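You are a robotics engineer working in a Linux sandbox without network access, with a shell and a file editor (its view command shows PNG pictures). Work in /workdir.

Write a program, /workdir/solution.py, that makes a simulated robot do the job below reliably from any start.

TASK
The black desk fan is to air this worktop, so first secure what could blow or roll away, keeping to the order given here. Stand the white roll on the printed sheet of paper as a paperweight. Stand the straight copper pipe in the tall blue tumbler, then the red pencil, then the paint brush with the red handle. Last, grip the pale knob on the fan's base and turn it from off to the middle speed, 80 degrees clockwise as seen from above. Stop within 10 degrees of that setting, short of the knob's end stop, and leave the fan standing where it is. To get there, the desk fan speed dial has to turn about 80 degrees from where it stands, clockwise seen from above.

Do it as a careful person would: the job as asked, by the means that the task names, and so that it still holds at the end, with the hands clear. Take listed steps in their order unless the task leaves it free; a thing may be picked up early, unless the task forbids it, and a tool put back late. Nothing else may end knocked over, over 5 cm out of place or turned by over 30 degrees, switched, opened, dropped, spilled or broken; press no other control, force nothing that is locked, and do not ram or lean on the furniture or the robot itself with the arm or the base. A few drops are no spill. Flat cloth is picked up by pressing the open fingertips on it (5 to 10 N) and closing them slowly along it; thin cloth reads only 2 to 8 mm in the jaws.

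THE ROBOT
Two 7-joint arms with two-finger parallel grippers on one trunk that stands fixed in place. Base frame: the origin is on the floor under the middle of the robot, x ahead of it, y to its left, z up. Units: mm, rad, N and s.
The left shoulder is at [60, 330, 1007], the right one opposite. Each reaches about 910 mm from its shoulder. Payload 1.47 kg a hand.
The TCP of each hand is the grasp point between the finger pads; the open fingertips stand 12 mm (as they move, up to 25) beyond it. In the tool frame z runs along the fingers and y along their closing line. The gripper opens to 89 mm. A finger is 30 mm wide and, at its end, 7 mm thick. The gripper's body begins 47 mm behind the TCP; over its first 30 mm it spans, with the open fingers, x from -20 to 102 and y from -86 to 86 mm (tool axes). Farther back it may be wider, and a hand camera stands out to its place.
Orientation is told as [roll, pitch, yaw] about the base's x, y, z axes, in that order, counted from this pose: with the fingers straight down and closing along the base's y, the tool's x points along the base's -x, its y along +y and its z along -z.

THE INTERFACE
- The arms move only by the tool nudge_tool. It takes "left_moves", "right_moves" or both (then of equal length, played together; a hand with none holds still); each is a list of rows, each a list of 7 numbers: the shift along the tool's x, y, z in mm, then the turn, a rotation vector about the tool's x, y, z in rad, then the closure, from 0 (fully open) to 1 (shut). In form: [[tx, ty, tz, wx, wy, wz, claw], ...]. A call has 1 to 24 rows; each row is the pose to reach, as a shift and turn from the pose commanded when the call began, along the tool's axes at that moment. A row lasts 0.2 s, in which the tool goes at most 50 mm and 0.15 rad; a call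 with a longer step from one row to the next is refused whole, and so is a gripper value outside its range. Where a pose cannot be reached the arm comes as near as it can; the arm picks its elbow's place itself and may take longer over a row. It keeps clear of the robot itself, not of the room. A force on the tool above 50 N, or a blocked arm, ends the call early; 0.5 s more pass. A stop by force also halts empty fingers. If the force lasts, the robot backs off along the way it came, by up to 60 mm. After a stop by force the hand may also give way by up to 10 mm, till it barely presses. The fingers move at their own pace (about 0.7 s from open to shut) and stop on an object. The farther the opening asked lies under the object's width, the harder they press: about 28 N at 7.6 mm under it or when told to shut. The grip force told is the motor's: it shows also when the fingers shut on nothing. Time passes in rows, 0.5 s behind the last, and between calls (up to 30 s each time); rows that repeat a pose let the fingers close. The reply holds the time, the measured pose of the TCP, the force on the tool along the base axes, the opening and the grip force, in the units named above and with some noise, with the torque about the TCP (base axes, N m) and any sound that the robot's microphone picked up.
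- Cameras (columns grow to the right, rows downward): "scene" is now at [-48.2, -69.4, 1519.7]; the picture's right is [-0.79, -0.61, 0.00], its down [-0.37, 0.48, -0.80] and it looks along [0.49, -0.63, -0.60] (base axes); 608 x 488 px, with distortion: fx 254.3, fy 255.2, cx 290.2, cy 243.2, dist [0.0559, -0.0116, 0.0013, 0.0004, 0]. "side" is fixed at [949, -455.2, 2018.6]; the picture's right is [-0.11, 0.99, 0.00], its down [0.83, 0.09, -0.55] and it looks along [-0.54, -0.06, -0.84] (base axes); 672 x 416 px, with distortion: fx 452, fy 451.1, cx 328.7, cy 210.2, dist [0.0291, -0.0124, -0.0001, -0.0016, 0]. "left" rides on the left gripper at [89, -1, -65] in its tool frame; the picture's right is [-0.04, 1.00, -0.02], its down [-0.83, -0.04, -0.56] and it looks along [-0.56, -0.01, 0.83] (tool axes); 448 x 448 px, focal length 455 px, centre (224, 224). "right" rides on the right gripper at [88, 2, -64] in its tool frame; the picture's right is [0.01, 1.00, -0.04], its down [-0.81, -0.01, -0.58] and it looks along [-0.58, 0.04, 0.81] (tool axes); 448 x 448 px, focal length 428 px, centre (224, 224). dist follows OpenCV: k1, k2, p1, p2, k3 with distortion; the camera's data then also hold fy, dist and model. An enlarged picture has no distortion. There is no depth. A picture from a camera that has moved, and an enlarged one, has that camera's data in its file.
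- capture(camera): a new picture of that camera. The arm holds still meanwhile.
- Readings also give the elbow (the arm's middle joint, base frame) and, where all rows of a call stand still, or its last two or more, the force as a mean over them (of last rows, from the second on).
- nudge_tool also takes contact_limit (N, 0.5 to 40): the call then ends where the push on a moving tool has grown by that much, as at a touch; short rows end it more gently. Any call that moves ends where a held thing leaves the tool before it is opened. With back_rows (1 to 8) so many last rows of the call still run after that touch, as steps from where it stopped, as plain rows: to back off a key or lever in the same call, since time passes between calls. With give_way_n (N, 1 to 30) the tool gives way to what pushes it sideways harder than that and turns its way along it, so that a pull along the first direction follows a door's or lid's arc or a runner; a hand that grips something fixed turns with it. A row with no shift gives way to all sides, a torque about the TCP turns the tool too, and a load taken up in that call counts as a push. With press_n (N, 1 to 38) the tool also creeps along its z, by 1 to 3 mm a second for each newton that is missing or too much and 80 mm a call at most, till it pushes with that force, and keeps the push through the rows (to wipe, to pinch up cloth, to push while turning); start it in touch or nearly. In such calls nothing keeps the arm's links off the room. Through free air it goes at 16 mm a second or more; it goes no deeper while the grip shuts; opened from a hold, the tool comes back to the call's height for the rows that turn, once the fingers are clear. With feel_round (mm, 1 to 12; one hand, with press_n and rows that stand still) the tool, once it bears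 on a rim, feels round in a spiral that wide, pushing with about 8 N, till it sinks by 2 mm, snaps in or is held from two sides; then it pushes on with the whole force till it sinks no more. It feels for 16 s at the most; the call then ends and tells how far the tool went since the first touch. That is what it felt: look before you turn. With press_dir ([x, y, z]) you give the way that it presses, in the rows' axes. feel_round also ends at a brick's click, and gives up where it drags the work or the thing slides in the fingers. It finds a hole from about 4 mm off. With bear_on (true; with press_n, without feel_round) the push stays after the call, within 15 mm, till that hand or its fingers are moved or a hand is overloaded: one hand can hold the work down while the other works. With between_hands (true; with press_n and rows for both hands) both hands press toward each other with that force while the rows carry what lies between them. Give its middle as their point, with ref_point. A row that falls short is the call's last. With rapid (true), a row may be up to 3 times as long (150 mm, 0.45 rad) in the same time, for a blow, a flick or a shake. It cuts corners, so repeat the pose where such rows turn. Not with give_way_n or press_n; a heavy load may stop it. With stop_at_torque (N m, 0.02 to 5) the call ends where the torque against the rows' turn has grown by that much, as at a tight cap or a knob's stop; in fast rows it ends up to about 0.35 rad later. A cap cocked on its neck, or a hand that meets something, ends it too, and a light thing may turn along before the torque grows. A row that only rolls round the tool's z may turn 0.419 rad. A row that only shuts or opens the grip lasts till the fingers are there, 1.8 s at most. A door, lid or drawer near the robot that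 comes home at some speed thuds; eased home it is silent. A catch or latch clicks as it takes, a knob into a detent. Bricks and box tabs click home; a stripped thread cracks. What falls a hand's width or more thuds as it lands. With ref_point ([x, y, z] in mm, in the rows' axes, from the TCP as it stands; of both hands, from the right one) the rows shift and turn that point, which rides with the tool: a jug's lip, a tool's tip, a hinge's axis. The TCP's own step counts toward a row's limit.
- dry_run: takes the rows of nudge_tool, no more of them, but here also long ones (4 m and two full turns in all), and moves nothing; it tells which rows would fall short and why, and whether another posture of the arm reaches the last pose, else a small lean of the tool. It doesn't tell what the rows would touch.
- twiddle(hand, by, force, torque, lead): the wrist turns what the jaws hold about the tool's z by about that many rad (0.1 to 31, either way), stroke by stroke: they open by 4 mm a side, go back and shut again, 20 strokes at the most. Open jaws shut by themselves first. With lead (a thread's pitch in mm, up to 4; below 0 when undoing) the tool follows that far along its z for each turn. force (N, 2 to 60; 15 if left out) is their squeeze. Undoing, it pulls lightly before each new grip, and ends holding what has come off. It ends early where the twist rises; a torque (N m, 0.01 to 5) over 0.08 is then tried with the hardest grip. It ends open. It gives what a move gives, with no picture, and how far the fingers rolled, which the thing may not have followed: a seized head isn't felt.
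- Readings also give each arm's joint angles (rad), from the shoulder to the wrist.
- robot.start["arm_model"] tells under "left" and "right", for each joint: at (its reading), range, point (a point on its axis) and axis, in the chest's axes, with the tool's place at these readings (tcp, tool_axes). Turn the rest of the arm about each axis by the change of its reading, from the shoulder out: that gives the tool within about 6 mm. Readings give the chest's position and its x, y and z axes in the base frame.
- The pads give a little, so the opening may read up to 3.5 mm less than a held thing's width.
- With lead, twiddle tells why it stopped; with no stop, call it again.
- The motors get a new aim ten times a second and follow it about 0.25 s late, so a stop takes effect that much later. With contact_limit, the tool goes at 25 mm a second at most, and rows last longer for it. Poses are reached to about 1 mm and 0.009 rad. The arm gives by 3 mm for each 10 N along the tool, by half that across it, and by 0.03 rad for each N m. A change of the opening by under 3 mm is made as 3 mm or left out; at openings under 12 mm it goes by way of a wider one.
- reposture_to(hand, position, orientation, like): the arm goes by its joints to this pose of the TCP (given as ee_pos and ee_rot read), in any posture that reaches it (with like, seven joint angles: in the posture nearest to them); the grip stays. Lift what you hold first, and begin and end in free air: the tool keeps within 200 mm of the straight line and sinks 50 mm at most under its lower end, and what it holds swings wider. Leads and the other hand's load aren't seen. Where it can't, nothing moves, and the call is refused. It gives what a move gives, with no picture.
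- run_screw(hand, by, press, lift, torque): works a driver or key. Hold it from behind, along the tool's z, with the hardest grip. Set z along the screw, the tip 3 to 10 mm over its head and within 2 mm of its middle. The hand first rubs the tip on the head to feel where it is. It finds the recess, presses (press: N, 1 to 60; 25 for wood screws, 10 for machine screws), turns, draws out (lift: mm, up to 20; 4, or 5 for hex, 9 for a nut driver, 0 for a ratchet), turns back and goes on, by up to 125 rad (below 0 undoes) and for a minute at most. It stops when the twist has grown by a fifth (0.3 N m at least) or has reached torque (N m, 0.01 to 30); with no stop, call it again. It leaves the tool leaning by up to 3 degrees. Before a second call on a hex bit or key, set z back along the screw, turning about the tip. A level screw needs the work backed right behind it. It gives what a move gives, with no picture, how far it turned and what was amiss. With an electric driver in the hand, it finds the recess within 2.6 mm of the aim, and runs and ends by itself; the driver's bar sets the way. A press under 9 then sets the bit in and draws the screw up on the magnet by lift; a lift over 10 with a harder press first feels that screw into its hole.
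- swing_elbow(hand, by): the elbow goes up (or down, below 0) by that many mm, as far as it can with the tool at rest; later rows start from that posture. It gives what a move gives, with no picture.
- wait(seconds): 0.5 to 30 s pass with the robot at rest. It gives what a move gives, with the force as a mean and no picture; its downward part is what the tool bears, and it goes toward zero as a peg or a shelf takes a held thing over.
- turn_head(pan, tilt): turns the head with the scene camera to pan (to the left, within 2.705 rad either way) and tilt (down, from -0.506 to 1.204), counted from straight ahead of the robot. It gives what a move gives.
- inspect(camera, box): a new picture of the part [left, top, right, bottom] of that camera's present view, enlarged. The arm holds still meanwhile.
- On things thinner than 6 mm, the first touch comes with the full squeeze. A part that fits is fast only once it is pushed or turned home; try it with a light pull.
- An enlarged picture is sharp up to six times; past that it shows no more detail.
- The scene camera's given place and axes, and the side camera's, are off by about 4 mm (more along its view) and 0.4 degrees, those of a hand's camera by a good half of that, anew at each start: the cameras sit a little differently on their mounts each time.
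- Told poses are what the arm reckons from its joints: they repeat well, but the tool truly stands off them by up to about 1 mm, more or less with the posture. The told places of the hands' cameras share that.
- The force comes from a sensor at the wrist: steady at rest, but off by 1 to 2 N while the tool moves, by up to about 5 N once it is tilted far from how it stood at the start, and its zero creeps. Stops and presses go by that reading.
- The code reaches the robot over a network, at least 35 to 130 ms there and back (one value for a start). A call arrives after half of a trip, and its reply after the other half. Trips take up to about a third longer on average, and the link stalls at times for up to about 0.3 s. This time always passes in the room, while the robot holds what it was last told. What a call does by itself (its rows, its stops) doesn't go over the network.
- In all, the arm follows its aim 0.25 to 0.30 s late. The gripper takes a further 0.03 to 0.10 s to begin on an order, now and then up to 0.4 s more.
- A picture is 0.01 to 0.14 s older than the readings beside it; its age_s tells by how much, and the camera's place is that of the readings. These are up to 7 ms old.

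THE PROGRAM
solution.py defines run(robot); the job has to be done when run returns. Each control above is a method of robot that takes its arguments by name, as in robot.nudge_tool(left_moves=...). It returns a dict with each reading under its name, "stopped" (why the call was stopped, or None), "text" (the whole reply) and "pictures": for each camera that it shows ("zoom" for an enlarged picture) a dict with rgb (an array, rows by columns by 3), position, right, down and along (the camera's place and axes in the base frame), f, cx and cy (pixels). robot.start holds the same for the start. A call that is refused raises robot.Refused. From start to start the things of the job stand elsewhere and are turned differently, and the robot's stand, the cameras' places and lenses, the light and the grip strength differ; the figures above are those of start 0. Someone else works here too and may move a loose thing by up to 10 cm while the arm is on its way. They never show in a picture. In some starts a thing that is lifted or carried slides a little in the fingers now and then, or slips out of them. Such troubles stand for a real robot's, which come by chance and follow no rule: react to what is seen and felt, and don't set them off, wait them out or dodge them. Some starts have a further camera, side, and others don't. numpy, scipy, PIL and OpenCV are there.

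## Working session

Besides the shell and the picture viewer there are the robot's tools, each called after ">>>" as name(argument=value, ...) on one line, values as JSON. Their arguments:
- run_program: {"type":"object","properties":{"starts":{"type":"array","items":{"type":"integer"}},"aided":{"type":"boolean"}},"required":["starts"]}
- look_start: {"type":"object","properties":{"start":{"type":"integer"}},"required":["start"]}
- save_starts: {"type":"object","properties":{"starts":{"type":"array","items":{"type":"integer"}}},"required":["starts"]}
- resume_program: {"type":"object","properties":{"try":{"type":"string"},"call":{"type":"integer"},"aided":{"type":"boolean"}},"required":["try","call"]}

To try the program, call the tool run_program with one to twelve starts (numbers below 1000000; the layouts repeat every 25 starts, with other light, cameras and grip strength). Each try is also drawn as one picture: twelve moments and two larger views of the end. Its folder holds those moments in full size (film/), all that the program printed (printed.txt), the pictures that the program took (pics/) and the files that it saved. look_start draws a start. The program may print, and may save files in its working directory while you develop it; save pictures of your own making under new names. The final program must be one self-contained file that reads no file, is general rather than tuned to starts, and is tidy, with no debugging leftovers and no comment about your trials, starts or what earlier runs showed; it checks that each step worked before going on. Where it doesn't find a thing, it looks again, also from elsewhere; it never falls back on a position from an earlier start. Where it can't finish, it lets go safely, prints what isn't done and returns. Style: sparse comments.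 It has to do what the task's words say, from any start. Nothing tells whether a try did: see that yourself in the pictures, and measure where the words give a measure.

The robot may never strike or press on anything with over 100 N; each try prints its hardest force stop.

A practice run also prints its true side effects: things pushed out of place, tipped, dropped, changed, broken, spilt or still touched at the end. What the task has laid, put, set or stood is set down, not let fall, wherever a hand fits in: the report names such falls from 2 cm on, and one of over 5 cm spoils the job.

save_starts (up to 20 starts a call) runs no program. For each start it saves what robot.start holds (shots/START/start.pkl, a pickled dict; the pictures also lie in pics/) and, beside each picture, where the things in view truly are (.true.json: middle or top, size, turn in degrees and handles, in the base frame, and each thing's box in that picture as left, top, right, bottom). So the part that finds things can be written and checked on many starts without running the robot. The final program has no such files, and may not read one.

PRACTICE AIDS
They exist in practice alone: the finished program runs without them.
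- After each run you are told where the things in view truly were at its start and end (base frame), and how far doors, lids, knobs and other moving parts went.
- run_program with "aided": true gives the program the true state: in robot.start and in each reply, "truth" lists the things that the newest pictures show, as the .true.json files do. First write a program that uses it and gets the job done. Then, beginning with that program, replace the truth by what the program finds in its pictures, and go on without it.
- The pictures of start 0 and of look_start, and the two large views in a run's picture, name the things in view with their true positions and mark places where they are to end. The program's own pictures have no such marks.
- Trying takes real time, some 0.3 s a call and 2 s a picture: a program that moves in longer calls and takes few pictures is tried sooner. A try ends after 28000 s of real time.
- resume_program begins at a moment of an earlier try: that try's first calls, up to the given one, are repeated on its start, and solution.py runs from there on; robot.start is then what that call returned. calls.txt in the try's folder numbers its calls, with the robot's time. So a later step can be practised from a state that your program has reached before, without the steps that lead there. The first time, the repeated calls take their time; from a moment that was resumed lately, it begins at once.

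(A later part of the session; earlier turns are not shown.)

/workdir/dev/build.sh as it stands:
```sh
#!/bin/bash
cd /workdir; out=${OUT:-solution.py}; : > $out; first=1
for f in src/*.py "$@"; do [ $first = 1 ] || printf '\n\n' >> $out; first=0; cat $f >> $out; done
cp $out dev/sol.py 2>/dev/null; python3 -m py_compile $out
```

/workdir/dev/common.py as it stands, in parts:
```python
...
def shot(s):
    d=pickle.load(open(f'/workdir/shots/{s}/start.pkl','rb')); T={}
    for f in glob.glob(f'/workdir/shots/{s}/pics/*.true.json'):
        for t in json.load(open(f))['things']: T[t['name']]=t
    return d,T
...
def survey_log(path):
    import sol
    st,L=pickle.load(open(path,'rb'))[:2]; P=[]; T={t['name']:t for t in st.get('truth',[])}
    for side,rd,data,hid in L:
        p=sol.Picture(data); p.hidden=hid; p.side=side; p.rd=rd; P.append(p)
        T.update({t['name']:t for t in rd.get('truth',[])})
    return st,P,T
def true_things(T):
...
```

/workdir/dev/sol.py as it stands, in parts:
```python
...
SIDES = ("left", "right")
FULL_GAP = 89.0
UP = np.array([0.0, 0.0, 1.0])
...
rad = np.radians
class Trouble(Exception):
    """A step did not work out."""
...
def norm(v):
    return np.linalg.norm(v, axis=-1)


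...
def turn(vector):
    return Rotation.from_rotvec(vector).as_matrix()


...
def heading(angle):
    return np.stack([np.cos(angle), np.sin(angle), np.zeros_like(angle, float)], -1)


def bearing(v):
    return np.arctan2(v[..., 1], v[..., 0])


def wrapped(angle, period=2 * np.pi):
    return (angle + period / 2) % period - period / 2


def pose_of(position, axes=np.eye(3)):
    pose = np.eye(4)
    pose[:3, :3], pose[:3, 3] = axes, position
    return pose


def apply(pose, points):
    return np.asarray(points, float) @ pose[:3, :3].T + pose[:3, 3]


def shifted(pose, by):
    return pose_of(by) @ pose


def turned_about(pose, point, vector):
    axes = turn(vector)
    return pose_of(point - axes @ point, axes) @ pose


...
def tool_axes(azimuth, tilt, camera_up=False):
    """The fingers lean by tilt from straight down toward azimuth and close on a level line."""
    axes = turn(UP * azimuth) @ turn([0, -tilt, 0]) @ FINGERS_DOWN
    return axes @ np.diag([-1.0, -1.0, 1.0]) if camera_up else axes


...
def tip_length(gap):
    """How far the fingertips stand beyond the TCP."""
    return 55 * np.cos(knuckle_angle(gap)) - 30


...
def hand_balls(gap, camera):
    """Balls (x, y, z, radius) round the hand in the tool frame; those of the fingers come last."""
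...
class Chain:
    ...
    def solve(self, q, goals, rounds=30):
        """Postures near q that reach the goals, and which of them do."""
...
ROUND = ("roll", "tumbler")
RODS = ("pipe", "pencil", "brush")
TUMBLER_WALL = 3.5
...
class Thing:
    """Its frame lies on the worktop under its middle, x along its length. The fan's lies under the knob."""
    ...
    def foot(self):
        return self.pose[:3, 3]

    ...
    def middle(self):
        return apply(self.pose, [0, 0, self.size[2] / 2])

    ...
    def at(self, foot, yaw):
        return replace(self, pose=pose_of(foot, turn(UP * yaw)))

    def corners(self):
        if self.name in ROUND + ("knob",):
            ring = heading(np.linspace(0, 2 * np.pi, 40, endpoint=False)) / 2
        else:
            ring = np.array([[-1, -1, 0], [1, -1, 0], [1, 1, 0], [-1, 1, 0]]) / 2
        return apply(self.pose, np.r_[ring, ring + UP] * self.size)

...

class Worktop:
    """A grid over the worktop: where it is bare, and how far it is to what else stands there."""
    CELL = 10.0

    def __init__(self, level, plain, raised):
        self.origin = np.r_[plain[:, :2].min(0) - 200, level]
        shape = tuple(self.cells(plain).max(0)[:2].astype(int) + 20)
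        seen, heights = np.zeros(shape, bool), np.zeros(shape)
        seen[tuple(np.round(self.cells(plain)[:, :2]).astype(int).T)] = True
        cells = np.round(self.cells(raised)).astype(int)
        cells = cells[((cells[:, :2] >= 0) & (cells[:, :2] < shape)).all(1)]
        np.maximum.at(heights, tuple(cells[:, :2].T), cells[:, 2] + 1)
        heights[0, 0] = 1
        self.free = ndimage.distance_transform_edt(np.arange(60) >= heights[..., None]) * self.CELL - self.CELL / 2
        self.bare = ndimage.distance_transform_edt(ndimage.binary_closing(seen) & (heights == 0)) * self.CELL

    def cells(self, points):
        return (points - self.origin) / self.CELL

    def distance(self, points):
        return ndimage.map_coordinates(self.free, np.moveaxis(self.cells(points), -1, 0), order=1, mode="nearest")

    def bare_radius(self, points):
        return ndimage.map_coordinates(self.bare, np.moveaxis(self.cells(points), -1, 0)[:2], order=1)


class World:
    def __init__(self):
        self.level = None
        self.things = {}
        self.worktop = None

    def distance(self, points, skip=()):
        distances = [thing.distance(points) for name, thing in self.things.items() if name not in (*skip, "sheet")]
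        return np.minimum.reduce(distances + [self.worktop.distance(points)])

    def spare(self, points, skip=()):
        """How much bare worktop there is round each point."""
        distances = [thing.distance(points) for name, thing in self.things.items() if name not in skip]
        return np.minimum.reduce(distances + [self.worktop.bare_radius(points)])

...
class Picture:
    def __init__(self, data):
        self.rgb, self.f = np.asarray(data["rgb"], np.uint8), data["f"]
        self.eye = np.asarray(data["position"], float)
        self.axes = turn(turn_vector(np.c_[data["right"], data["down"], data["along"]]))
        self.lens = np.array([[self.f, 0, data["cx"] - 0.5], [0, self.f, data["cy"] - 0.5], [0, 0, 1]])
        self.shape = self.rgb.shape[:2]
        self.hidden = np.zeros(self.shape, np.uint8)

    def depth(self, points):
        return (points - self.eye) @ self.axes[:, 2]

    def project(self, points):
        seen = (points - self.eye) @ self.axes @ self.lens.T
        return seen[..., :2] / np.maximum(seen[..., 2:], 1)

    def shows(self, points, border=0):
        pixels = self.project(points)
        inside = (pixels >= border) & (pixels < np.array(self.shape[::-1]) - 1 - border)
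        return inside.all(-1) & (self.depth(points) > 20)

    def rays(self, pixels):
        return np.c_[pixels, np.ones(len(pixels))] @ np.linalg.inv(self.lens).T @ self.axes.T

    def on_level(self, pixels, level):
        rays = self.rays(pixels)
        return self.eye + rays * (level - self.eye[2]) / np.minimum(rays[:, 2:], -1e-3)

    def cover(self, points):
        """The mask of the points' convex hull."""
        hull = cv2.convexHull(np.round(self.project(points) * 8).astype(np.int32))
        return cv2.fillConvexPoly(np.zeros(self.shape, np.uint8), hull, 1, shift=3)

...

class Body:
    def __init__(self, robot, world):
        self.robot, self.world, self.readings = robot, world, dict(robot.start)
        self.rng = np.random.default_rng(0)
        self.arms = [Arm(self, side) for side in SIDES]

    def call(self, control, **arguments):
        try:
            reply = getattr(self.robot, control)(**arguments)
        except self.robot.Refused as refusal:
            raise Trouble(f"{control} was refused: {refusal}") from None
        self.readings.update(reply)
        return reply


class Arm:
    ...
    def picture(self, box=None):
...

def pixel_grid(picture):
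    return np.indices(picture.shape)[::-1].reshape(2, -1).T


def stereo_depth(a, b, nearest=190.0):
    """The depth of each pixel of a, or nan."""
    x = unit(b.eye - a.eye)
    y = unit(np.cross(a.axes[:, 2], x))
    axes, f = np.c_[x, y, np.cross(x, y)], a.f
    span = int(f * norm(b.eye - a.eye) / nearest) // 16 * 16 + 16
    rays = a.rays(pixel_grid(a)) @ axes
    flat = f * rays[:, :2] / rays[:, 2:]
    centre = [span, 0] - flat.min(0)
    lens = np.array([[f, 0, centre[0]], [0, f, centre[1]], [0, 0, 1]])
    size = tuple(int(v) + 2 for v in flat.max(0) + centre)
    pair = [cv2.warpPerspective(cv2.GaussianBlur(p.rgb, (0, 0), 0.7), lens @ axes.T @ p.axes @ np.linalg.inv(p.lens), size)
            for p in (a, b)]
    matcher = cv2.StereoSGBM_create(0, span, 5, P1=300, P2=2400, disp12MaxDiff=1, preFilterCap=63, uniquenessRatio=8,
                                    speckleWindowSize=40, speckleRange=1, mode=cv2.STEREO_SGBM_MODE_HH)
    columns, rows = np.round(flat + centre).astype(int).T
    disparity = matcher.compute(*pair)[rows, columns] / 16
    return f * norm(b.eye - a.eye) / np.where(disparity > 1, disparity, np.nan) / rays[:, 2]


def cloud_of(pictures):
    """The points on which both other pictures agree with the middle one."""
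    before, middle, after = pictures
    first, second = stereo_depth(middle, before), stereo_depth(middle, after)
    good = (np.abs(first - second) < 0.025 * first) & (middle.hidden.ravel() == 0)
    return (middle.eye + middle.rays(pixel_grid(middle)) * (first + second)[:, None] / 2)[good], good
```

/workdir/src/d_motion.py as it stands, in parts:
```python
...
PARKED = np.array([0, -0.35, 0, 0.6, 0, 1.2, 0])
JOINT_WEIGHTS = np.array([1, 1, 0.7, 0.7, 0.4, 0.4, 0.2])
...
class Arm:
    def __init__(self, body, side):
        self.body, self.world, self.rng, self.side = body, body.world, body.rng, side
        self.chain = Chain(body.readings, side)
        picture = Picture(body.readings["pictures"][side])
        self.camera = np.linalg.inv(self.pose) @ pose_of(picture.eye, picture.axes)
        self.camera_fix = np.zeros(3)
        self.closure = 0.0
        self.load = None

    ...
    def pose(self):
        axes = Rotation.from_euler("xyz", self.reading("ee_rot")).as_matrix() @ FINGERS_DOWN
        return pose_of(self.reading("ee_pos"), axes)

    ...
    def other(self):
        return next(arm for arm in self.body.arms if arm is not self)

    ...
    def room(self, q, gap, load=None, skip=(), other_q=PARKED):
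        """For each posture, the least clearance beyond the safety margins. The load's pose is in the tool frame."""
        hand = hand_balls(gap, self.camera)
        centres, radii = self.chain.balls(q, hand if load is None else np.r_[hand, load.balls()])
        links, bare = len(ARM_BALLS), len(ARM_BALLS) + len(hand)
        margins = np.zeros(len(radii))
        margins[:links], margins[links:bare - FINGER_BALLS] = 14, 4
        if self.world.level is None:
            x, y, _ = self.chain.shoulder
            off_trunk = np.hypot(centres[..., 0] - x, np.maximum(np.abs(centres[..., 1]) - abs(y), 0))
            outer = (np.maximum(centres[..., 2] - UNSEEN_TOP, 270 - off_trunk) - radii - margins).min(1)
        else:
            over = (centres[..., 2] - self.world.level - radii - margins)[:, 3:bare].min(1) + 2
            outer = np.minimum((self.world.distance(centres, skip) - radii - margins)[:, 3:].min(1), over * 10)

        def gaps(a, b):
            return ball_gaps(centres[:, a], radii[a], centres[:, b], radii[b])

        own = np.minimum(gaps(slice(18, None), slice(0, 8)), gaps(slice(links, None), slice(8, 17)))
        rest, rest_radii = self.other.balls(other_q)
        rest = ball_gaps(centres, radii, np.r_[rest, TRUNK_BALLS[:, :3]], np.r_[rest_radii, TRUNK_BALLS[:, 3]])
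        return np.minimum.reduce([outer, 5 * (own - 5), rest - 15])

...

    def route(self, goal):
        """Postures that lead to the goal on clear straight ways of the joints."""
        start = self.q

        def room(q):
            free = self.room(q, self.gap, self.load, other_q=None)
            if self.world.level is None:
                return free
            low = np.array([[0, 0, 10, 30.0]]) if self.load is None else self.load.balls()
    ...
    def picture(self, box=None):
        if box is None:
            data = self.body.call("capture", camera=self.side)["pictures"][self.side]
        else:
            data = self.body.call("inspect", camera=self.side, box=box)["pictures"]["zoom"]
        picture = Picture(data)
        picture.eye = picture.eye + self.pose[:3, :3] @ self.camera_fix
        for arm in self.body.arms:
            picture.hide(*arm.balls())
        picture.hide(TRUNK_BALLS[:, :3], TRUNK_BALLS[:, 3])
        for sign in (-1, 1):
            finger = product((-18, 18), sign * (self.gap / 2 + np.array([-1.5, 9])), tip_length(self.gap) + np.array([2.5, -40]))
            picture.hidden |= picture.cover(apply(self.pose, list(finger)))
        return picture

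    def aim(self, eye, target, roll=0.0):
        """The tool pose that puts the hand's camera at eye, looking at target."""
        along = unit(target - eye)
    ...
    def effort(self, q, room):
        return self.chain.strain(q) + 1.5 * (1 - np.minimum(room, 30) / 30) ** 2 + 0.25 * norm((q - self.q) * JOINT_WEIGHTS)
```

```bash
cd /workdir && python3 - <<'EOF'
p='src/c_world.py'; s=open(p).read()
i=s.index("class Worktop:")
s=s[:i]+'''class Worktop:
    """A grid over the worktop: its extent, where it is bare, and the other things that stand on it."""
    CELL = 10.0

    def __init__(self, level, points, plain):
        self.origin = np.r_[points[:, :2].min(0) - 150, level]
        cells = np.round(self.cells(points)).astype(int)
        shape, flat = tuple(cells.max(0)[:2] + 15), np.abs(points[:, 2] - level) < 30

        def count(chosen):
            return np.bincount(np.ravel_multi_index(cells[chosen, :2].T, shape), minlength=np.prod(shape)).reshape(shape)

        heights = np.zeros(shape)
        np.maximum.at(heights, tuple(cells[:, :2].T), points[:, 2] - level)
        heights = ndimage.grey_opening(heights, 3)
        self.heights = heights * (heights > 50)
        self.seen = ndimage.binary_opening(ndimage.binary_closing(count(flat) > 0), iterations=2)
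        self.littered = count(flat & ~plain) > 0.3 * count(flat)
        self.extent = ndimage.binary_fill_holes(ndimage.binary_closing(self.seen | (self.heights > 0), iterations=6))
        self.points = np.dstack([*np.indices(shape), np.zeros(shape)]) * self.CELL + self.origin
        self.free = self.bare = None
        self.discount([])

    def cells(self, points):
        return (points - self.origin) / self.CELL

    def discount(self, things):
        """Take out what belongs to things that have a model of their own."""
        for thing in things:
            self.littered[thing.distance(self.points) < 25] = False
            if thing.name == "fan":
                self.heights[thing.distance(self.points + self.heights[..., None] * UP) < 60] = 0
            elif thing.name in ROUND:
                self.heights[(thing.distance(self.points) < 35) & (self.heights < thing.size[2] + 50)] = 0
        empty = (np.arange(50) * self.CELL > self.heights[..., None]) | (self.heights[..., None] == 0)
        empty[0, 0, 0] = False
        self.free = (ndimage.distance_transform_edt(empty) - 0.5) * self.CELL
        self.bare = ndimage.distance_transform_edt(self.seen & ~self.littered & (self.heights == 0)) * self.CELL

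    def sample(self, grid, points):
        cells = np.moveaxis(self.cells(np.atleast_2d(points)), -1, 0)[:grid.ndim]
        return ndimage.map_coordinates(grid, cells, float, order=1, mode="nearest").reshape(points.shape[:-1])


class World:
    def __init__(self):
        self.level = None
        self.things = {}
        self.worktop = None

    def on_worktop(self, points):
        return self.worktop.sample(self.worktop.extent, points) > 0

    def distance(self, points, skip=()):
        distances = [thing.distance(points) for name, thing in self.things.items() if name not in (*skip, "sheet")]
        return np.minimum.reduce(distances + [self.worktop.sample(self.worktop.free, points)])

    def spare(self, points, skip=()):
        """How much bare worktop there is round each point."""
        distances = [thing.distance(points) for name, thing in self.things.items() if name not in skip]
        return np.minimum.reduce(distances + [self.worktop.sample(self.worktop.bare, points)])

    def spots(self, radius, skip=()):
        points = self.worktop.points.reshape(-1, 3) * [1, 1, 0] + self.level * UP
        return points[self.spare(points, skip) > radius]
'''
open(p,'w').write(s)
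EOF
cat > src/f_vision.py <<'EOF'
# ---------------------------------------------------------------- finding things in pictures

USUAL_SIZE = {"roll": [71, 71, 96], "sheet": [208, 147, 0.5], "tumbler": [73, 73, 180],
              "pipe": [120, 14, 14], "pencil": [126, 13, 7], "brush": [220, 51, 17]}
COLOUR = {"roll": "white", "sheet": "white", "tumbler": "blue", "pipe": "copper", "pencil": "red", "brush": "red"}
COLOURED_SHARE = {"pipe": 1.0, "pencil": 0.84, "brush": 0.57}


@dataclass
class Sighting:
    thing: Thing
    misfit: float


def colour_mask(picture, colour):
    """Colours are judged against the worktop's grey."""
    shades = cv2.GaussianBlur(picture.rgb.astype(np.float32), (0, 0), 0.8) / picture.grey
    r, g, b = np.moveaxis(shades, -1, 0)
    most, least = shades.max(-1), shades.min(-1)
    saturation, hue = (most - least) / (most + 0.05), (g - b) / (r - least + 1e-3)
    warm = (r == most) & (r > 0.4)
    masks = {"white": (least > 1.5) & (saturation < 0.2),
             "blue": (b > 1.45 * r + 0.03) & (b > 1.3 * g),
             "copper": warm & (saturation > 0.3) & (hue > 0.2) & (hue < 0.65),
             "red": warm & (saturation > 0.33) & (hue > -0.35) & (hue <= 0.2)}
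    return (masks[colour] & (picture.hidden == 0)).astype(np.uint8)


def disc(radius):
    return cv2.getStructuringElement(cv2.MORPH_ELLIPSE, (2 * max(1, round(radius)) + 1,) * 2)


def blobs(picture, mask, least=25):
    """For each larger patch of the mask: its pixels, and whether it is wholly in view."""
    blind = cv2.dilate(picture.hidden, disc(2), borderType=cv2.BORDER_CONSTANT, borderValue=1)
    outlines = cv2.findContours(mask, cv2.RETR_EXTERNAL, cv2.CHAIN_APPROX_SIMPLE)[0]
    for outline in sorted(outlines, key=cv2.contourArea)[-8:]:
        patch = cv2.drawContours(np.zeros_like(mask), [outline], 0, 1, -1)
        if patch.sum() >= least:
            yield np.argwhere(patch)[:, ::-1], not (patch & blind).any()


def fit_rod(picture, name, pixels, level):
    size = np.array(USUAL_SIZE[name], float)
    points = picture.on_level(pixels, level + 0.6 * size[2])
    centre = points.mean(0)
    axis = np.linalg.eigh(np.cov(points.T))[1][:, 2]
    along, across = (points - centre) @ axis, (points - centre) @ np.cross(UP, axis)
    low, high = np.percentile(along, [0.5, 99.5])
    ends = [np.ptp(across[part]) for part in (along < low + 0.15 * (high - low), along > high - 0.15 * (high - low))]
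    centre += axis * (low + high) / 2
    size[0] = (high - low) / COLOURED_SHARE[name]
    size[1] = across.std() * 12 ** 0.5
    if name == "brush":
        axis, size[1] = axis * np.sign(ends[0] - ends[1] + 1e-6), max(ends)
        centre -= axis * (size[0] - high + low) / 2
    return Thing(name, None, size).at([*centre[:2], level], bearing(axis)), 0.0


def fit_sheet(picture, name, pixels, level):
    points = picture.on_level(cv2.convexHull(pixels.astype(np.int32))[:, 0], level)
    centre, sides, angle = cv2.minAreaRect(points[:, :2].astype(np.float32))
    sheet = Thing(name, None, np.array([max(sides), min(sides), 0.5]))
    sheet = sheet.at([*centre, level], rad(angle if sides[0] > sides[1] else angle + 90))
    return sheet, abs(1 - len(pixels) / max(picture.cover(sheet.corners()).sum(), 1)) / 0.15


def fit_cylinder(picture, name, pixels, level):
    """Match the reach of the outline in all directions."""
    directions = heading(np.linspace(0, 2 * np.pi, 36, endpoint=False))[:, :2].T
    reach = (pixels @ directions).max(0)
    width, _, height = USUAL_SIZE[name]
    guess = picture.on_level(pixels.mean(0)[None], level + height / 2)[0]
    scale = picture.depth(guess) / picture.f

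    def model(p):
        return Thing(name, pose_of([p[0], p[1], level]), p[[2, 2, 3]])

    def misses(p):
        return np.r_[((picture.project(model(p).corners()) @ directions).max(0) - reach) * scale,
                     (p[2] - width) / 10, (p[3] - p[2] * height / width) / 3]

    fit = least_squares(misses, [*guess[:2], width, height], loss="soft_l1", max_nfev=20)
    filled = len(pixels) / max(picture.cover(model(fit.x).corners()).sum(), 1)
    return model(fit.x), max(np.abs(fit.fun).mean() / 2.5, (1 - filled) / 0.25)


def sightings(picture, name, world):
    """What may be the named thing, the likeliest first. A misfit under 1 is a sure sighting."""
    mask, usual = colour_mask(picture, COLOUR[name]), np.array(USUAL_SIZE[name])
    per_mm = picture.f / max(picture.eye[2] - world.level, 200)
    if name in RODS:
        mask, fit = cv2.morphologyEx(mask, cv2.MORPH_CLOSE, disc(3 * per_mm)), fit_rod
    else:
        mask = ndimage.binary_fill_holes(cv2.morphologyEx(mask, cv2.MORPH_CLOSE, disc(per_mm))).astype(np.uint8)
        mask, fit = cv2.morphologyEx(mask, cv2.MORPH_OPEN, disc(7 * per_mm)), fit_cylinder if name in ROUND else fit_sheet
    found = []
    for pixels, whole in blobs(picture, mask):
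        if picture.rays(pixels)[:, 2].max() > -0.15:
            continue
        thing, misfit = fit(picture, name, pixels, world.level)
        if world.on_worktop(thing.foot):
            misfit = max(misfit, (np.abs(thing.size - usual) / (0.12 * usual + 5)).max())
            found.append(Sighting(thing, misfit + (0 if whole else 1)))
    return sorted(found, key=lambda sighting: sighting.misfit)


def fit_fan(points, level):
    """The fan is the tallest thing on the worktop."""
    heights = points[:, 2] - level
    high = points[(heights > 320) & (heights < 480)]
    if len(high) < 100:
        return None
    some = high[::len(high) // 300 + 1]
    crown = some[np.argmax((norm(some[:, None] - some) < 90).sum(1))]
    height = np.percentile(high[norm(high - crown) < 130, 2], 97) - level
    near = np.unique(np.round(points[(norm((points - crown)[:, :2]) < 190) & (heights > 215)] / 10), axis=0) * 10

    def model(p):
        return Thing("fan", None, np.full(3, p[3])).at([p[0], p[1], level] + 0.07 * p[3] * heading(p[2]), p[2])

    fits = [least_squares(lambda p: model(p).distance(near) + 4, [*crown[:2], yaw, height], loss="cauchy", f_scale=8,
                          x_scale=[10, 10, 0.1, 10], max_nfev=25) for yaw in np.arange(8) * np.pi / 4]
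    return model(min(fits, key=lambda fit: fit.cost).x)


def chart(world, triples):
    """Fill the world from the survey's pictures; returns the sightings of each thing."""
    clouds = [cloud_of(triple) for triple in triples]
    points = np.concatenate([points for points, _ in clouds])
    near = norm(points[:, :2]) < 1450
    counts, edges = np.histogram(points[near, 2], np.arange(600, 1200, 5))
    world.level = edges[np.argmax(ndimage.gaussian_filter1d(counts, 2))] + 2.5
    plain = []
    for cloud, colours in clouds:
        flat = np.abs(cloud[:, 2] - world.level) < 20
        shades = colours / np.median(colours[flat] if flat.any() else [[1, 1, 1]], 0)
        plain.append(((shades > 0.55) & (shades < 1.5)).all(1))
    kept = near & (points[:, 2] > world.level - 30)
    world.worktop = Worktop(world.level, points[kept], np.concatenate(plain)[kept])
    pictures = [picture for triple in triples for picture in triple[::2]]
    pictures = [picture for picture in pictures if picture.balance(world)]
    seen = {name: sorted((s for picture in pictures for s in sightings(picture, name, world)), key=lambda s: s.misfit)
            for name in USUAL_SIZE}
    things = [found[0].thing for found in seen.values() if found and found[0].misfit < 2]
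    things.append(fit_fan(points[kept & world.on_worktop(points)], world.level))
    world.things = {thing.name: thing for thing in things if thing}
    world.worktop.discount(world.things.values())
    return seen
EOF
python3 - <<'EOF'
p='/workdir/src/e_stereo.py'; s=open(p).read()
s=s.replace('''"""The points on which both other pictures agree with the middle one."""''','''"""The points on which both other pictures agree with the middle one, and their colours."""''')
s=s.replace("""    return (middle.eye + middle.rays(pixel_grid(middle)) * (first + second)[:, None] / 2)[good], good""","""    points = middle.eye + middle.rays(pixel_grid(middle)) * (first + second)[:, None] / 2
    return points[good], middle.rgb.reshape(-1, 3)[good]""")
s=s.replace('''def pixel_grid(picture):
    return np.indices(picture.shape)[::-1].reshape(2, -1).T


''','').replace("pixel_grid(a)","a.pixels()").replace("pixel_grid(middle)","middle.pixels()")
open(p,'w').write(s)
p='/workdir/src/d_motion.py'; s=open(p).read()
s=s.replace('''        self.hidden = np.zeros(self.shape, np.uint8)

''','''        self.hidden = np.zeros(self.shape, np.uint8)
        self.grey = None

    def pixels(self):
        return np.indices(self.shape)[::-1].reshape(2, -1).T

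''')
s=s.replace('''

class Body:''','''
    def balance(self, world):
        """Take the worktop's grey from this picture, if enough of it shows."""
        pixels = self.pixels()[::37]
        points = self.on_level(pixels, world.level)
        between_ = self.eye + np.linspace(0.3, 1, 12)[:, None, None] * (points - self.eye)
        bare = (world.spare(points) > 5) & (world.distance(between_).min(0) > 10) & (self.hidden.ravel()[::37] == 0)
        if bare.mean() > 0.06:
            self.grey = np.median(self.rgb.reshape(-1, 3)[::37][bare], 0).astype(np.float32) + 0.1
        return bare.mean() > 0.06


class Body:''')
open(p,'w').write(s)
EOF
cat > dev/t6.py <<'EOF'
from common import *
from sol import *
for s in sys.argv[1:]:
    st,P,T=survey_log(f'/workdir/runs/{s}/log.pkl'); z,th=true_things(T)
    w=World(); t=time.time(); seen=chart(w,[P[k:k+3] for k in range(0,min(12,len(P)),3)])
    print(s,'level',w.level-z,round(time.time()-t,1))
    for n,f in seen.items():
        if not f: print('  ',n,'none'); continue
        a=f[0].thing; b=th[n]
        print('  ',n,[round(x.misfit,1) for x in f[:3]],(a.foot-b.foot)[:2],round(np.degrees(wrapped(a.yaw-b.yaw,2*np.pi if n=='brush' else np.pi))) if n not in ROUND else '',a.size-b.size,'false',[round(x.misfit,1) for x in f if norm(x.thing.foot-b.foot)>120][:1])
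EOF
cd dev; ./build.sh; python3 t6.py 008_start{0,18,21,14} 2>&1 | sed 's/np.float64//g'
```

```text
008_start0 level 1.5 8.2
   roll [(0.2), (0.2), (0.2)] [-0.89  0.31]  [-1.19 -1.19 -0.06] false [(4.6)]
   sheet [(0.2), (0.3), (0.3)] [-1.94 -1.3 ] 0 [1.33 1.73 0.  ] false [(2.9)]
   tumbler [(0.5), (0.5), (0.6)] [ 0.83 -5.72]  [-4.33 -2.33 -7.61] false []
   pipe [(0.3), (0.4), (1.4)] [-2.14 -0.71] 0 [-0.59  4.13  0.  ] false [(3.6)]
   pencil [(0.3), (0.4), (0.4)] [ 7.74 -0.94] 0 [2.67 2.04 0.  ] false [(2.9)]
   brush [(0.2), (0.3), (0.3)] [-1.24 -0.65] 0 [11.41 -1.37  1.  ] false [(3.1)]
008_start18 level -1.5 7.5
   roll [(0.1), (0.1), (0.2)] [ 1.27 -0.34]  [-0.33 -0.33  0.73] false [(1.5)]
   sheet [(0.4), (0.4), (1.6)] [3.32 0.3 ] 0 [2.54 2.07 0.  ] false [(3.0)]
   tumbler [(1.0), (1.2), (1.4)] [10.39  5.15]  [ -6.5   -5.5  -13.86] false []
   pipe [(0.4), (0.4), (0.4)] [-0.3  -1.79] 1 [0.83 5.39 1.  ] false [(3.5)]
   pencil [(0.6), (0.6), (0.6)] [-5.56  0.07] 1 [4.03 4.64 1.  ] false [(2.4)]
   brush [(1.1), (1.3), (1.3)] [-0.66  3.55] 0 [-1.94 -8.68  2.  ] false [(3.0)]
008_start21 level -6.5 8.4
   roll [(0.5), (0.5), (0.5)] [ 5.33 -1.74]  [0.98 0.98 0.56] false [(2.8)]
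   sheet [(0.7), (0.7), (0.8)] [-1.26 -1.32] 0 [4.52 2.61 0.  ] false [(2.4)]
   tumbler [(2.4), (2.5), (3.0)] [ 34.38 -13.62]  [  2.88   4.88 -77.55] false []
   pipe [(0.6), (0.7), (3.1)] [-0.21 -4.59] -1 [ 3.32  4.79 -2.  ] false [(3.2)]
   pencil [(0.8), (0.8), (0.8)] [ 5.65 -8.54] 0 [ 6.58  3.77 -1.  ] false [(2.4)]
   brush [(0.5), (0.5), (0.5)] [1.54 2.68] -2 [-1.52 -8.64 -1.  ] false [(2.9)]
008_start14 level 5.5 8.5
   roll [(0.2), (0.2), (1.7)] [-1.95 -1.64]  [-1.2  -1.2  -1.23] false [(1.7)]
   sheet [(0.3), (0.3), (0.3)] [-2.84  1.21] 0 [ 0.3  -0.02  0.  ] false [(2.7)]
   tumbler [(0.4), (0.4), (0.7)] [7.27 0.21]  [ -6.33  -5.33 -11.85] false [(7.7)]
   pipe [(0.4), (0.5), (1.8)] [-1.06 -0.75] 0 [ 2.57  4.62 -1.  ] false [(3.0)]
   pencil [(2.3), (2.3), (2.5)] [-8.02 22.2 ] 0 [-29.19   3.79   0.  ] false [(2.3)]
   brush [(0.2), (0.5), (0.5)] [ 2.75 -3.38] -1 [-4.58 -4.12  0.  ] false [(1.2)]
```

```bash
cd /workdir && cat > dev/t7.py <<'EOF'
from common import *
from sol import *
rows=[]
for s in (0,18,21,14,27,8):
    st,P,T=survey_log(f'/workdir/runs/008_start{s}/log.pkl'); z,th=true_things(T)
    t=th['tumbler']
    p=min(P,key=lambda p:norm(p.project(t.middle)-224))
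    pts=np.array([th[k].foot+[40,40,0] for k in ('pipe','pencil','tumbler')]+[t.foot+60*heading(a) for a in np.arange(6.)]); uv=p.project(pts)[p.shows(pts)].astype(int)
    p.grey=np.median(p.rgb[uv[:,1],uv[:,0]],0).astype(np.float32); print(p.grey)
    u,v=np.clip(p.project(t.middle).astype(int),70,378)
    sh=cv2.GaussianBlur(p.rgb.astype(np.float32),(0,0),0.8)/p.grey
    a=np.clip(np.sqrt(sh/2)*255,0,255); m=np.dstack([colour_mask(p,'blue')*255]*3)
    q=np.dstack([np.clip((sh[...,2]-np.maximum(sh[...,0],sh[...,1]))/(sh[...,2]+0.05)*500,0,255)]*3)
    rows.append(np.concatenate([cv2.resize(x[v-70:v+70,u-70:u+70].astype(np.uint8),None,fx=2,fy=2) for x in (a,m,q)],0))
cv2.imwrite('/workdir/pics/m.png',np.concatenate(rows,1)[...,::-1])
EOF
cd dev; python3 t7.py
```

```text
[86. 94. 95.]
[ 89.  99. 105.]
[73.5 79.  82. ]
[65. 71. 85.]
[78. 79. 70.]
[75.5 69.  78.5]
```

View /workdir/pics/m.png

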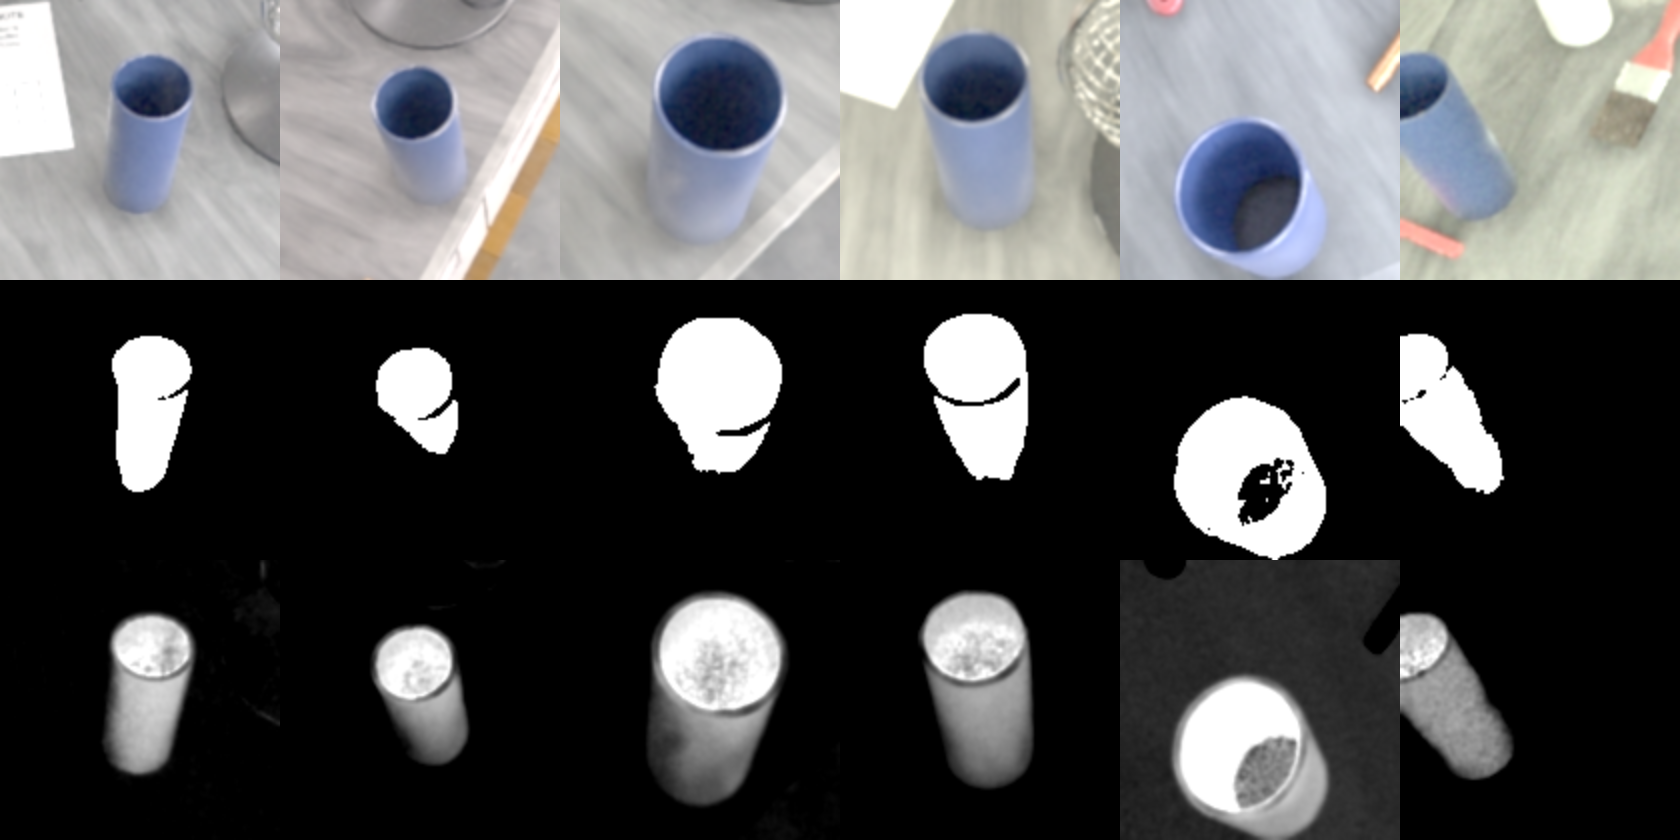

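```bash
cd /workdir && python3 - <<'EOF'
p='/workdir/src/f_vision.py'; s=open(p).read()
s=s.replace('''"blue": (b > 1.45 * r + 0.03) & (b > 1.3 * g),''','''"blue": b - np.maximum(r, g) > 0.08 * (b + 0.05),''')
open(p,'w').write(s)
p='/workdir/src/d_motion.py'; s=open(p).read()
s=s.replace('''        """For each posture, the least clearance beyond the safety margins. The load's pose is in the tool frame."""''','''        """For each posture, the least clearance beyond the safety margins. The hand may touch the skipped things."""''')
s=s.replace('''            outer = np.minimum((self.world.distance(centres, skip) - radii - margins)[:, 3:].min(1), over * 10)
''','''            distances = np.c_[self.world.distance(centres[:, :links]), self.world.distance(centres[:, links:], skip)]
            outer = np.minimum((distances - radii - margins)[:, 3:].min(1), over * 10)
''')
s=s.replace('''    def route(self, goal):''','''    def track(self, ways, gap, skip=(), tries=10):
        """For each series of tool poses: its cost (inf if it can't be followed) and the posture at its last pose."""
        ways = np.asarray(ways)
        costs, postures = np.full(len(ways), np.inf), np.zeros((len(ways), 7))
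        index, q, room = self.postures(ways[:, 0], gap, None, skip, tries)
        strain = self.chain.strain(q)
        for k in range(1, ways.shape[1]):
            if not len(index):
                break
            onward, reached = self.chain.solve(q, ways[index, k], 8)
            stride = np.abs(onward - q).max(1)
            room = np.minimum(room, self.room(onward, gap, None, skip))
            strain = np.maximum(strain, self.chain.strain(onward) + 3 * stride ** 2)
            good = reached & (room >= 0) & (stride < 0.6)
            index, q, room, strain = index[good], onward[good], room[good], strain[good]
        efforts = strain + self.effort(q, room)
        for k in np.argsort(-efforts):
            costs[index[k]], postures[index[k]] = efforts[k], q[k]
        return costs, postures

    def route(self, goal):''')
s=s.replace('''        return self.chain.strain(q) + 1.5 * (1 - np.minimum(room, 30) / 30) ** 2 + 0.25 * norm((q - self.q) * JOINT_WEIGHTS)''','''        return 2 * (1 - np.minimum(room, 20) / 20) ** 2 + 0.15 * norm((q - self.q) * JOINT_WEIGHTS)''')
s=s.replace('''            picture.hidden |= picture.cover(apply(self.pose, list(finger)))
''','''            picture.hidden |= picture.cover(apply(self.pose, list(finger)))
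        picture.grey = self.grey
        if self.world.worktop and picture.balance(self.world):
            self.grey = picture.grey
''')
s=s.replace('''        self.closure = 0.0
''','''        self.grey = np.full(3, 85, np.float32)
        self.closure = 0.0
''')
open(p,'w').write(s)
EOF
cat > src/g_plan.py <<'EOF'
# ---------------------------------------------------------------- choosing grips and places

PAD = np.array([[x, 0, -z] for x in np.linspace(-15, 15, 31) for z in range(37)], float)
RELAY_COST = 3.0


@dataclass
class Grip:
    """The tool's pose in a thing's frame."""
    pose: np.ndarray
    cost: float


@dataclass
class Pick:
    arm: Arm
    grip: Grip
    posture: np.ndarray
    cost: float
    relay: np.ndarray = None


def opening_for(thing):
    return min(FULL_GAP, thing.size[1] + 26)


def low_grip(axes, width, height, along=0.0):
    """The pose in which the pads just reach the ground and bear on a low thing at along."""
    pad = (PAD + tip_length(width) * UP) @ axes.T
    lowest = pad[:, 2].min()
    bearing_point = pad[pad[:, 2] < lowest + height].mean(0)
    return pose_of([along - bearing_point[0], -bearing_point[1], abs(axes[2, 1]) * (width / 2 + 7) - lowest], axes)


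def grips_for(thing):
    length, width, height = thing.size
    grips = []
    if thing.name == "roll":
        for azimuth, tilt, camera_up in product(range(0, 360, 15), range(0, 81, 20), (False, True)):
            axes = tool_axes(rad(azimuth), rad(tilt), camera_up)
            grips.append(Grip(pose_of((height - 24) * UP - 3 * axes[:, 2], axes), (tilt / 80) ** 2))
        return grips
    places = [(-0.19 * length, width)] if thing.name == "brush" else [(length / 2 - 14, width)]
    for (along, width), tilt, camera_up, bank in product(places, range(-60, 61, 15), (False, True), (-15, 0, 15)):
        if bank == 0 or thing.name == "pipe":
            axes = turn([rad(bank), 0, 0]) @ tool_axes(0.0, rad(tilt), camera_up)
            grips.append(Grip(low_grip(axes, width, height, along), (tilt / 60) ** 4 + abs(bank) / 15))
    if thing.name == "pipe":
        grips += [Grip(turned_about(grip.pose, np.zeros(3), np.pi * UP), grip.cost) for grip in grips]
    return grips


def straight_way(goal, back, steps=4):
    return [shifted(goal, np.multiply(back, k / steps)) for k in range(steps + 1)]


def pick_way(goal):
    """From the grip out to where the hand's camera sees the thing."""
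    above = shifted(goal, 25 * UP)
    return [goal] + straight_way(above, -90 * goal[:3, 2], 3)


def pick_costs(arm, thing, poses, grips):
    ways = [pick_way(pose @ grip.pose) for pose in poses for grip in grips]
    costs, postures = arm.track(ways, opening_for(thing), [thing.name], tries=8)
    costs = costs.reshape(len(poses), -1) + [grip.cost for grip in grips]
    return costs, postures.reshape(len(poses), -1, 7)


def seat_in_tumbler(arm, rod, grip, tumbler):
    """The lowest tool pose that has the rod in the tumbler, in the tumbler's frame, and the height of its lower end."""
    sign = -1 if rod.name == "pipe" and grip.pose[0, 3] > 0 else 1
    ends = np.array([[1, 0, 0], [-1, 0, 0]]) * sign * rod.size[0] / 2 + rod.size[2] / 2 * UP
    balls, inner, rim = hand_balls(rod.size[1] + 6, arm.camera), tumbler.size[1] / 2 - TUMBLER_WALL, tumbler.size[2]
    upright = pose_of([0, 0, 0], turn([0, sign * np.pi / 2, 0]))
    upright = shifted(upright, -apply(upright, ends[0]))
    heights = np.arange(rim + 40, 9, -2.0)
    centres = apply(upright @ grip.pose, balls[:, :3]) + heights[:, None, None] * UP
    clear = np.cumprod((replace(tumbler, pose=np.eye(4)).distance(centres) - balls[:, 3]).min(1) > 4).sum()
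    return shifted(upright @ grip.pose, heights[clear - 1] * UP), heights[clear - 1]


def goal_ways(arm, thing, grip):
    """Ways back from where the held thing is to end, and their costs."""
    things = arm.world.things
    if thing.name == "roll":
        sheet = things["sheet"]
        offsets = [(0, 0), (-40, 0), (40, 0), (0, -20), (0, 20)]
        goals = [(pose_of(apply(sheet.pose, [*offset, 0]), turn(UP * rad(yaw))) @ grip.pose, norm(offset) / 20)
                 for offset in offsets for yaw in range(0, 360, 30)]
        return [straight_way(goal, 70 * UP - 20 * goal[:3, 2]) for goal, _ in goals], [cost for _, cost in goals]
    tumbler = things["tumbler"]
    seat, height = seat_in_tumbler(arm, thing, grip, tumbler)
    goals = [pose_of(tumbler.foot, turn(UP * rad(yaw))) @ seat for yaw in range(0, 360, 20)]
    cost = FALL_WEIGHT * height if height < 110 else np.inf
    return [straight_way(goal, (tumbler.size[2] + 25 - height) * UP) for goal in goals], [cost] * len(goals)

FALL_WEIGHT = 1 / 20


def goal_cost(arm, thing, grip):
    ways, extras = goal_ways(arm, thing, grip)
    if np.isinf(extras).all():
        return np.inf
    return (arm.track(ways, opening_for(thing), [thing.name] + ["tumbler"] * (thing.name in RODS), tries=8)[0] + extras).min()


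def goal_costs(arm, thing, grips):
    """Grips that differ only by a turn about the upright share their cost."""
    known = {}
    for grip in grips:
        key = tuple(np.round([*grip.pose[2], grip.pose[:3, 3] @ grip.pose[:3, 2], grip.pose[:3, 3] @ grip.pose[:3, 0]], 2) + 0.0)
        if key not in known:
            known[key] = goal_cost(arm, thing, grip)
        yield known[key]


def relay_poses(body, thing):
    """Poses on bare worktop where the thing could be put down for a new grip."""
    world = body.world
    spots = world.spots(45, [thing.name])
    spots = spots[np.min([norm(spots - arm.chain.shoulder) for arm in body.arms], 0) < 780]
    if not len(spots):
        return []
    laid = [thing.at(spot, body.rng.uniform(0, 2 * np.pi)) for spot in body.rng.choice(spots, 400)]
    laid = [other for other in laid if world.spare(other.balls()[:, :3], [thing.name]).min() > 35]
    return [other.pose for other in laid[:90]]


def plan_pick(body, thing):
    """The best grip: one that gets the thing to its goal, or else to a place from where another one does."""
    grips = grips_for(thing)
    picking = {arm: [part[0] for part in pick_costs(arm, thing, [thing.pose], grips)] for arm in body.arms}
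    ending = {arm: np.array(list(goal_costs(arm, thing, grips))) for arm in body.arms}
    picks = [Pick(arm, grip, posture, cost) for arm in body.arms
             for grip, posture, cost in zip(grips, picking[arm][1], picking[arm][0] + ending[arm])]
    best = min(picks, key=lambda pick: pick.cost)
    own = np.array([grip.cost for grip in grips])
    poses = relay_poses(body, thing) if best.cost > min((costs + own).min() for costs in ending.values()) + RELAY_COST else []
    if poses:
        onward = np.full(len(poses), np.inf)
        for arm in body.arms:
            chosen = np.argsort(ending[arm] + own)[:5]
            costs = pick_costs(arm, thing, poses, [grips[k] for k in chosen])[0]
            onward = np.minimum(onward, (costs + ending[arm][chosen]).min(1))
        for arm in body.arms:
            chosen = np.argsort(picking[arm][0])[:4]
            costs = pick_costs(arm, thing, poses, [grips[k] for k in chosen])[0] + picking[arm][0][chosen]
            costs = costs / 2 + onward[:, None] + RELAY_COST
            place, k = np.unravel_index(np.argmin(costs), costs.shape)
            if costs[place, k] < best.cost:
                best = Pick(arm, grips[chosen[k]], picking[arm][1][chosen[k]], costs[place, k], poses[place])
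    if np.isinf(best.cost):
        raise Trouble(f"no arm can take the {thing.name} to its place")
    return best
EOF
cat > dev/t8.py <<'EOF'
from fake import *
def true_world(T):
    z,th=true_things(T); w=World(); w.level=z
    k=th.pop('knob'); v=T.get('desk fan vanes')
    sh=th['sheet']; 
    yaw=bearing(-np.array(v['axis'])) if v else bearing(-sh.pose[:3,0]*np.sign(sh.pose[:3,0]@sh.foot))
    th['fan']=Thing('fan',None,np.full(3,th['tumbler'].size[2]/180*400)).at([*k.foot[:2],z],yaw)
    pts=np.array([t.foot+90*heading(a) for t in th.values() for a in np.arange(6.)])
    hull=cv2.convexHull(pts[:,:2].astype(np.float32))
    g=np.array([[x,y,z] for x in np.arange(pts[:,0].min(),pts[:,0].max(),7) for y in np.arange(pts[:,1].min(),pts[:,1].max(),7) if cv2.pointPolygonTest(hull,(x,y),False)>0])
    w.worktop=Worktop(z,g,np.ones(len(g),bool)); w.things=th
    return w,k
if __name__=='__main__':
  for s in map(int,sys.argv[1:]):
    d,T=shot(s); w,k=true_world(T)
    r=Fake(d); r.q={k:PARKED.copy() for k in SIDES}; body=Body(r,w); body.readings.update(r.state())
    out=[]; t=time.time()
    for n in ('roll','pipe','pencil','brush'):
        try:
            p=plan_pick(body,w.things[n]); G=p.grip.pose
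            tilt=np.degrees(np.arccos(-G[2,2]))*(1 if n=='roll' else -np.sign(G[0,2]*G[0,3]+1e-9) if n!='brush' else np.sign(G[0,2]))
            fall=seat_in_tumbler(p.arm,w.things[n],p.grip,w.things['tumbler'])[1]-7 if n in RODS else 0
            out.append(f"{n}:{p.arm.side[0]} t{tilt:.0f}{'u' if G[2,0]>0 else 'd'} f{fall:.0f} c{p.cost:.1f}{' RELAY' if p.relay is not None else ''}")
        except Trouble as e: out.append(n+':FAIL')
        if n=='roll': w.things[n]=w.things[n].at(w.things['sheet'].foot,0.)
        else: del w.things[n]
    print(s,' | '.join(out),round(time.time()-t),flush=True)
EOF
sed -i 's/\[(length \/ 2 - 14, width)\]/[(14 - length \/ 2, width)]/' src/g_plan.py
cd dev; ./build.sh; export OMP_NUM_THREADS=1 OPENBLAS_NUM_THREADS=1; python3 t8.py $(seq 0 12) > /tmp/a.txt 2>&1 & python3 t8.py $(seq 13 24) > /tmp/b.txt 2>&1; wait; cat /tmp/a.txt /tmp/b.txt
```

```text
0 roll:r t40u f0 c0.7 | pipe:r t15d f79 c4.7 | pencil:r t15d f79 c4.7 | brush:r t-30u f49 c3.3 6
1 roll:l t40u f0 c0.6 | pipe:l t30d f80 c4.8 | pencil:l t15u f80 c4.7 | brush:l t0d f44 c3.0 8
2 roll:FAIL | pipe:FAIL | pencil:FAIL | brush:FAIL 5
3 roll:l t60u f0 c1.0 | pipe:l t15d f78 c4.8 | pencil:r t15d f78 c4.7 | brush:l t15u f42 c2.8 13
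4 roll:r t40u f0 c0.8 | pipe:r t15u f76 c4.5 | pencil:r t30d f76 c4.6 | brush:r t30u f42 c2.9 6
5 roll:l t40u f0 c1.4 | pipe:l t15u f78 c4.7 | pencil:l t15u f78 c4.6 | brush:l t30u f44 c3.0 8
6 roll:r t20u f0 c0.4 | pipe:r t15d f82 c4.9 | pencil:r t15u f78 c4.7 | brush:r t-15u f44 c3.0 8
7 roll:l t60u f0 c2.6 | pipe:l t-0d f83 c5.0 | pencil:l t-15d f79 c4.8 | brush:FAIL 8
8 roll:l t60u f0 c1.1 | pipe:l t15u f81 c4.8 | pencil:FAIL | brush:l t30u f45 c3.1 9
9 roll:l t40u f0 c0.7 | pipe:l t-0d f84 c5.0 | pencil:l t-0d f78 c4.7 | brush:l t45u f44 c3.3 7
10 roll:FAIL | pipe:FAIL | pencil:FAIL | brush:FAIL 5
11 roll:l t40u f0 c0.6 | pipe:l t30u f82 c4.9 | pencil:l t15u f80 c4.8 | brush:l t15u f44 c2.9 11
12 roll:l t40u f0 c0.6 | pipe:l t-0d f84 c5.0 | pencil:l t15d f78 c4.7 | brush:l t-45u f130 c6.9 RELAY 8
13 roll:r t40u f0 c0.7 | pipe:r t30d f79 c4.7 | pencil:r t15u f77 c4.6 | brush:FAIL 9
14 roll:l t60u f0 c2.0 | pipe:r t30u f81 c4.8 | pencil:l t15u f79 c4.7 | brush:l t30d f45 c3.4 9
15 roll:FAIL | pipe:FAIL | pencil:FAIL | brush:FAIL 5
16 roll:FAIL | pipe:FAIL | pencil:FAIL | brush:FAIL 6
17 roll:FAIL | pipe:FAIL | pencil:FAIL | brush:FAIL 5
18 roll:l t20u f0 c0.5 | pipe:l t15u f78 c4.7 | pencil:l t-0d f78 c4.8 | brush:l t0d f40 c2.8 9
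19 roll:l t40u f0 c2.9 | pipe:r t15d f78 c4.7 | pencil:l t-0d f78 c4.6 | brush:l t-30u f48 c3.3 12
20 roll:FAIL | pipe:FAIL | pencil:FAIL | brush:FAIL 4
21 roll:FAIL | pipe:FAIL | pencil:FAIL | brush:FAIL 5
22 roll:r t40u f0 c0.8 | pipe:r t15d f81 c4.8 | pencil:r t15d f79 c4.7 | brush:r t15u f43 c2.9 6
23 roll:FAIL | pipe:FAIL | pencil:FAIL | brush:FAIL 6
24 roll:l t40u f0 c0.7 | pipe:l t30u f82 c4.9 | pencil:l t15u f80 c4.8 | brush:l t15u f46 c3.0 12
```

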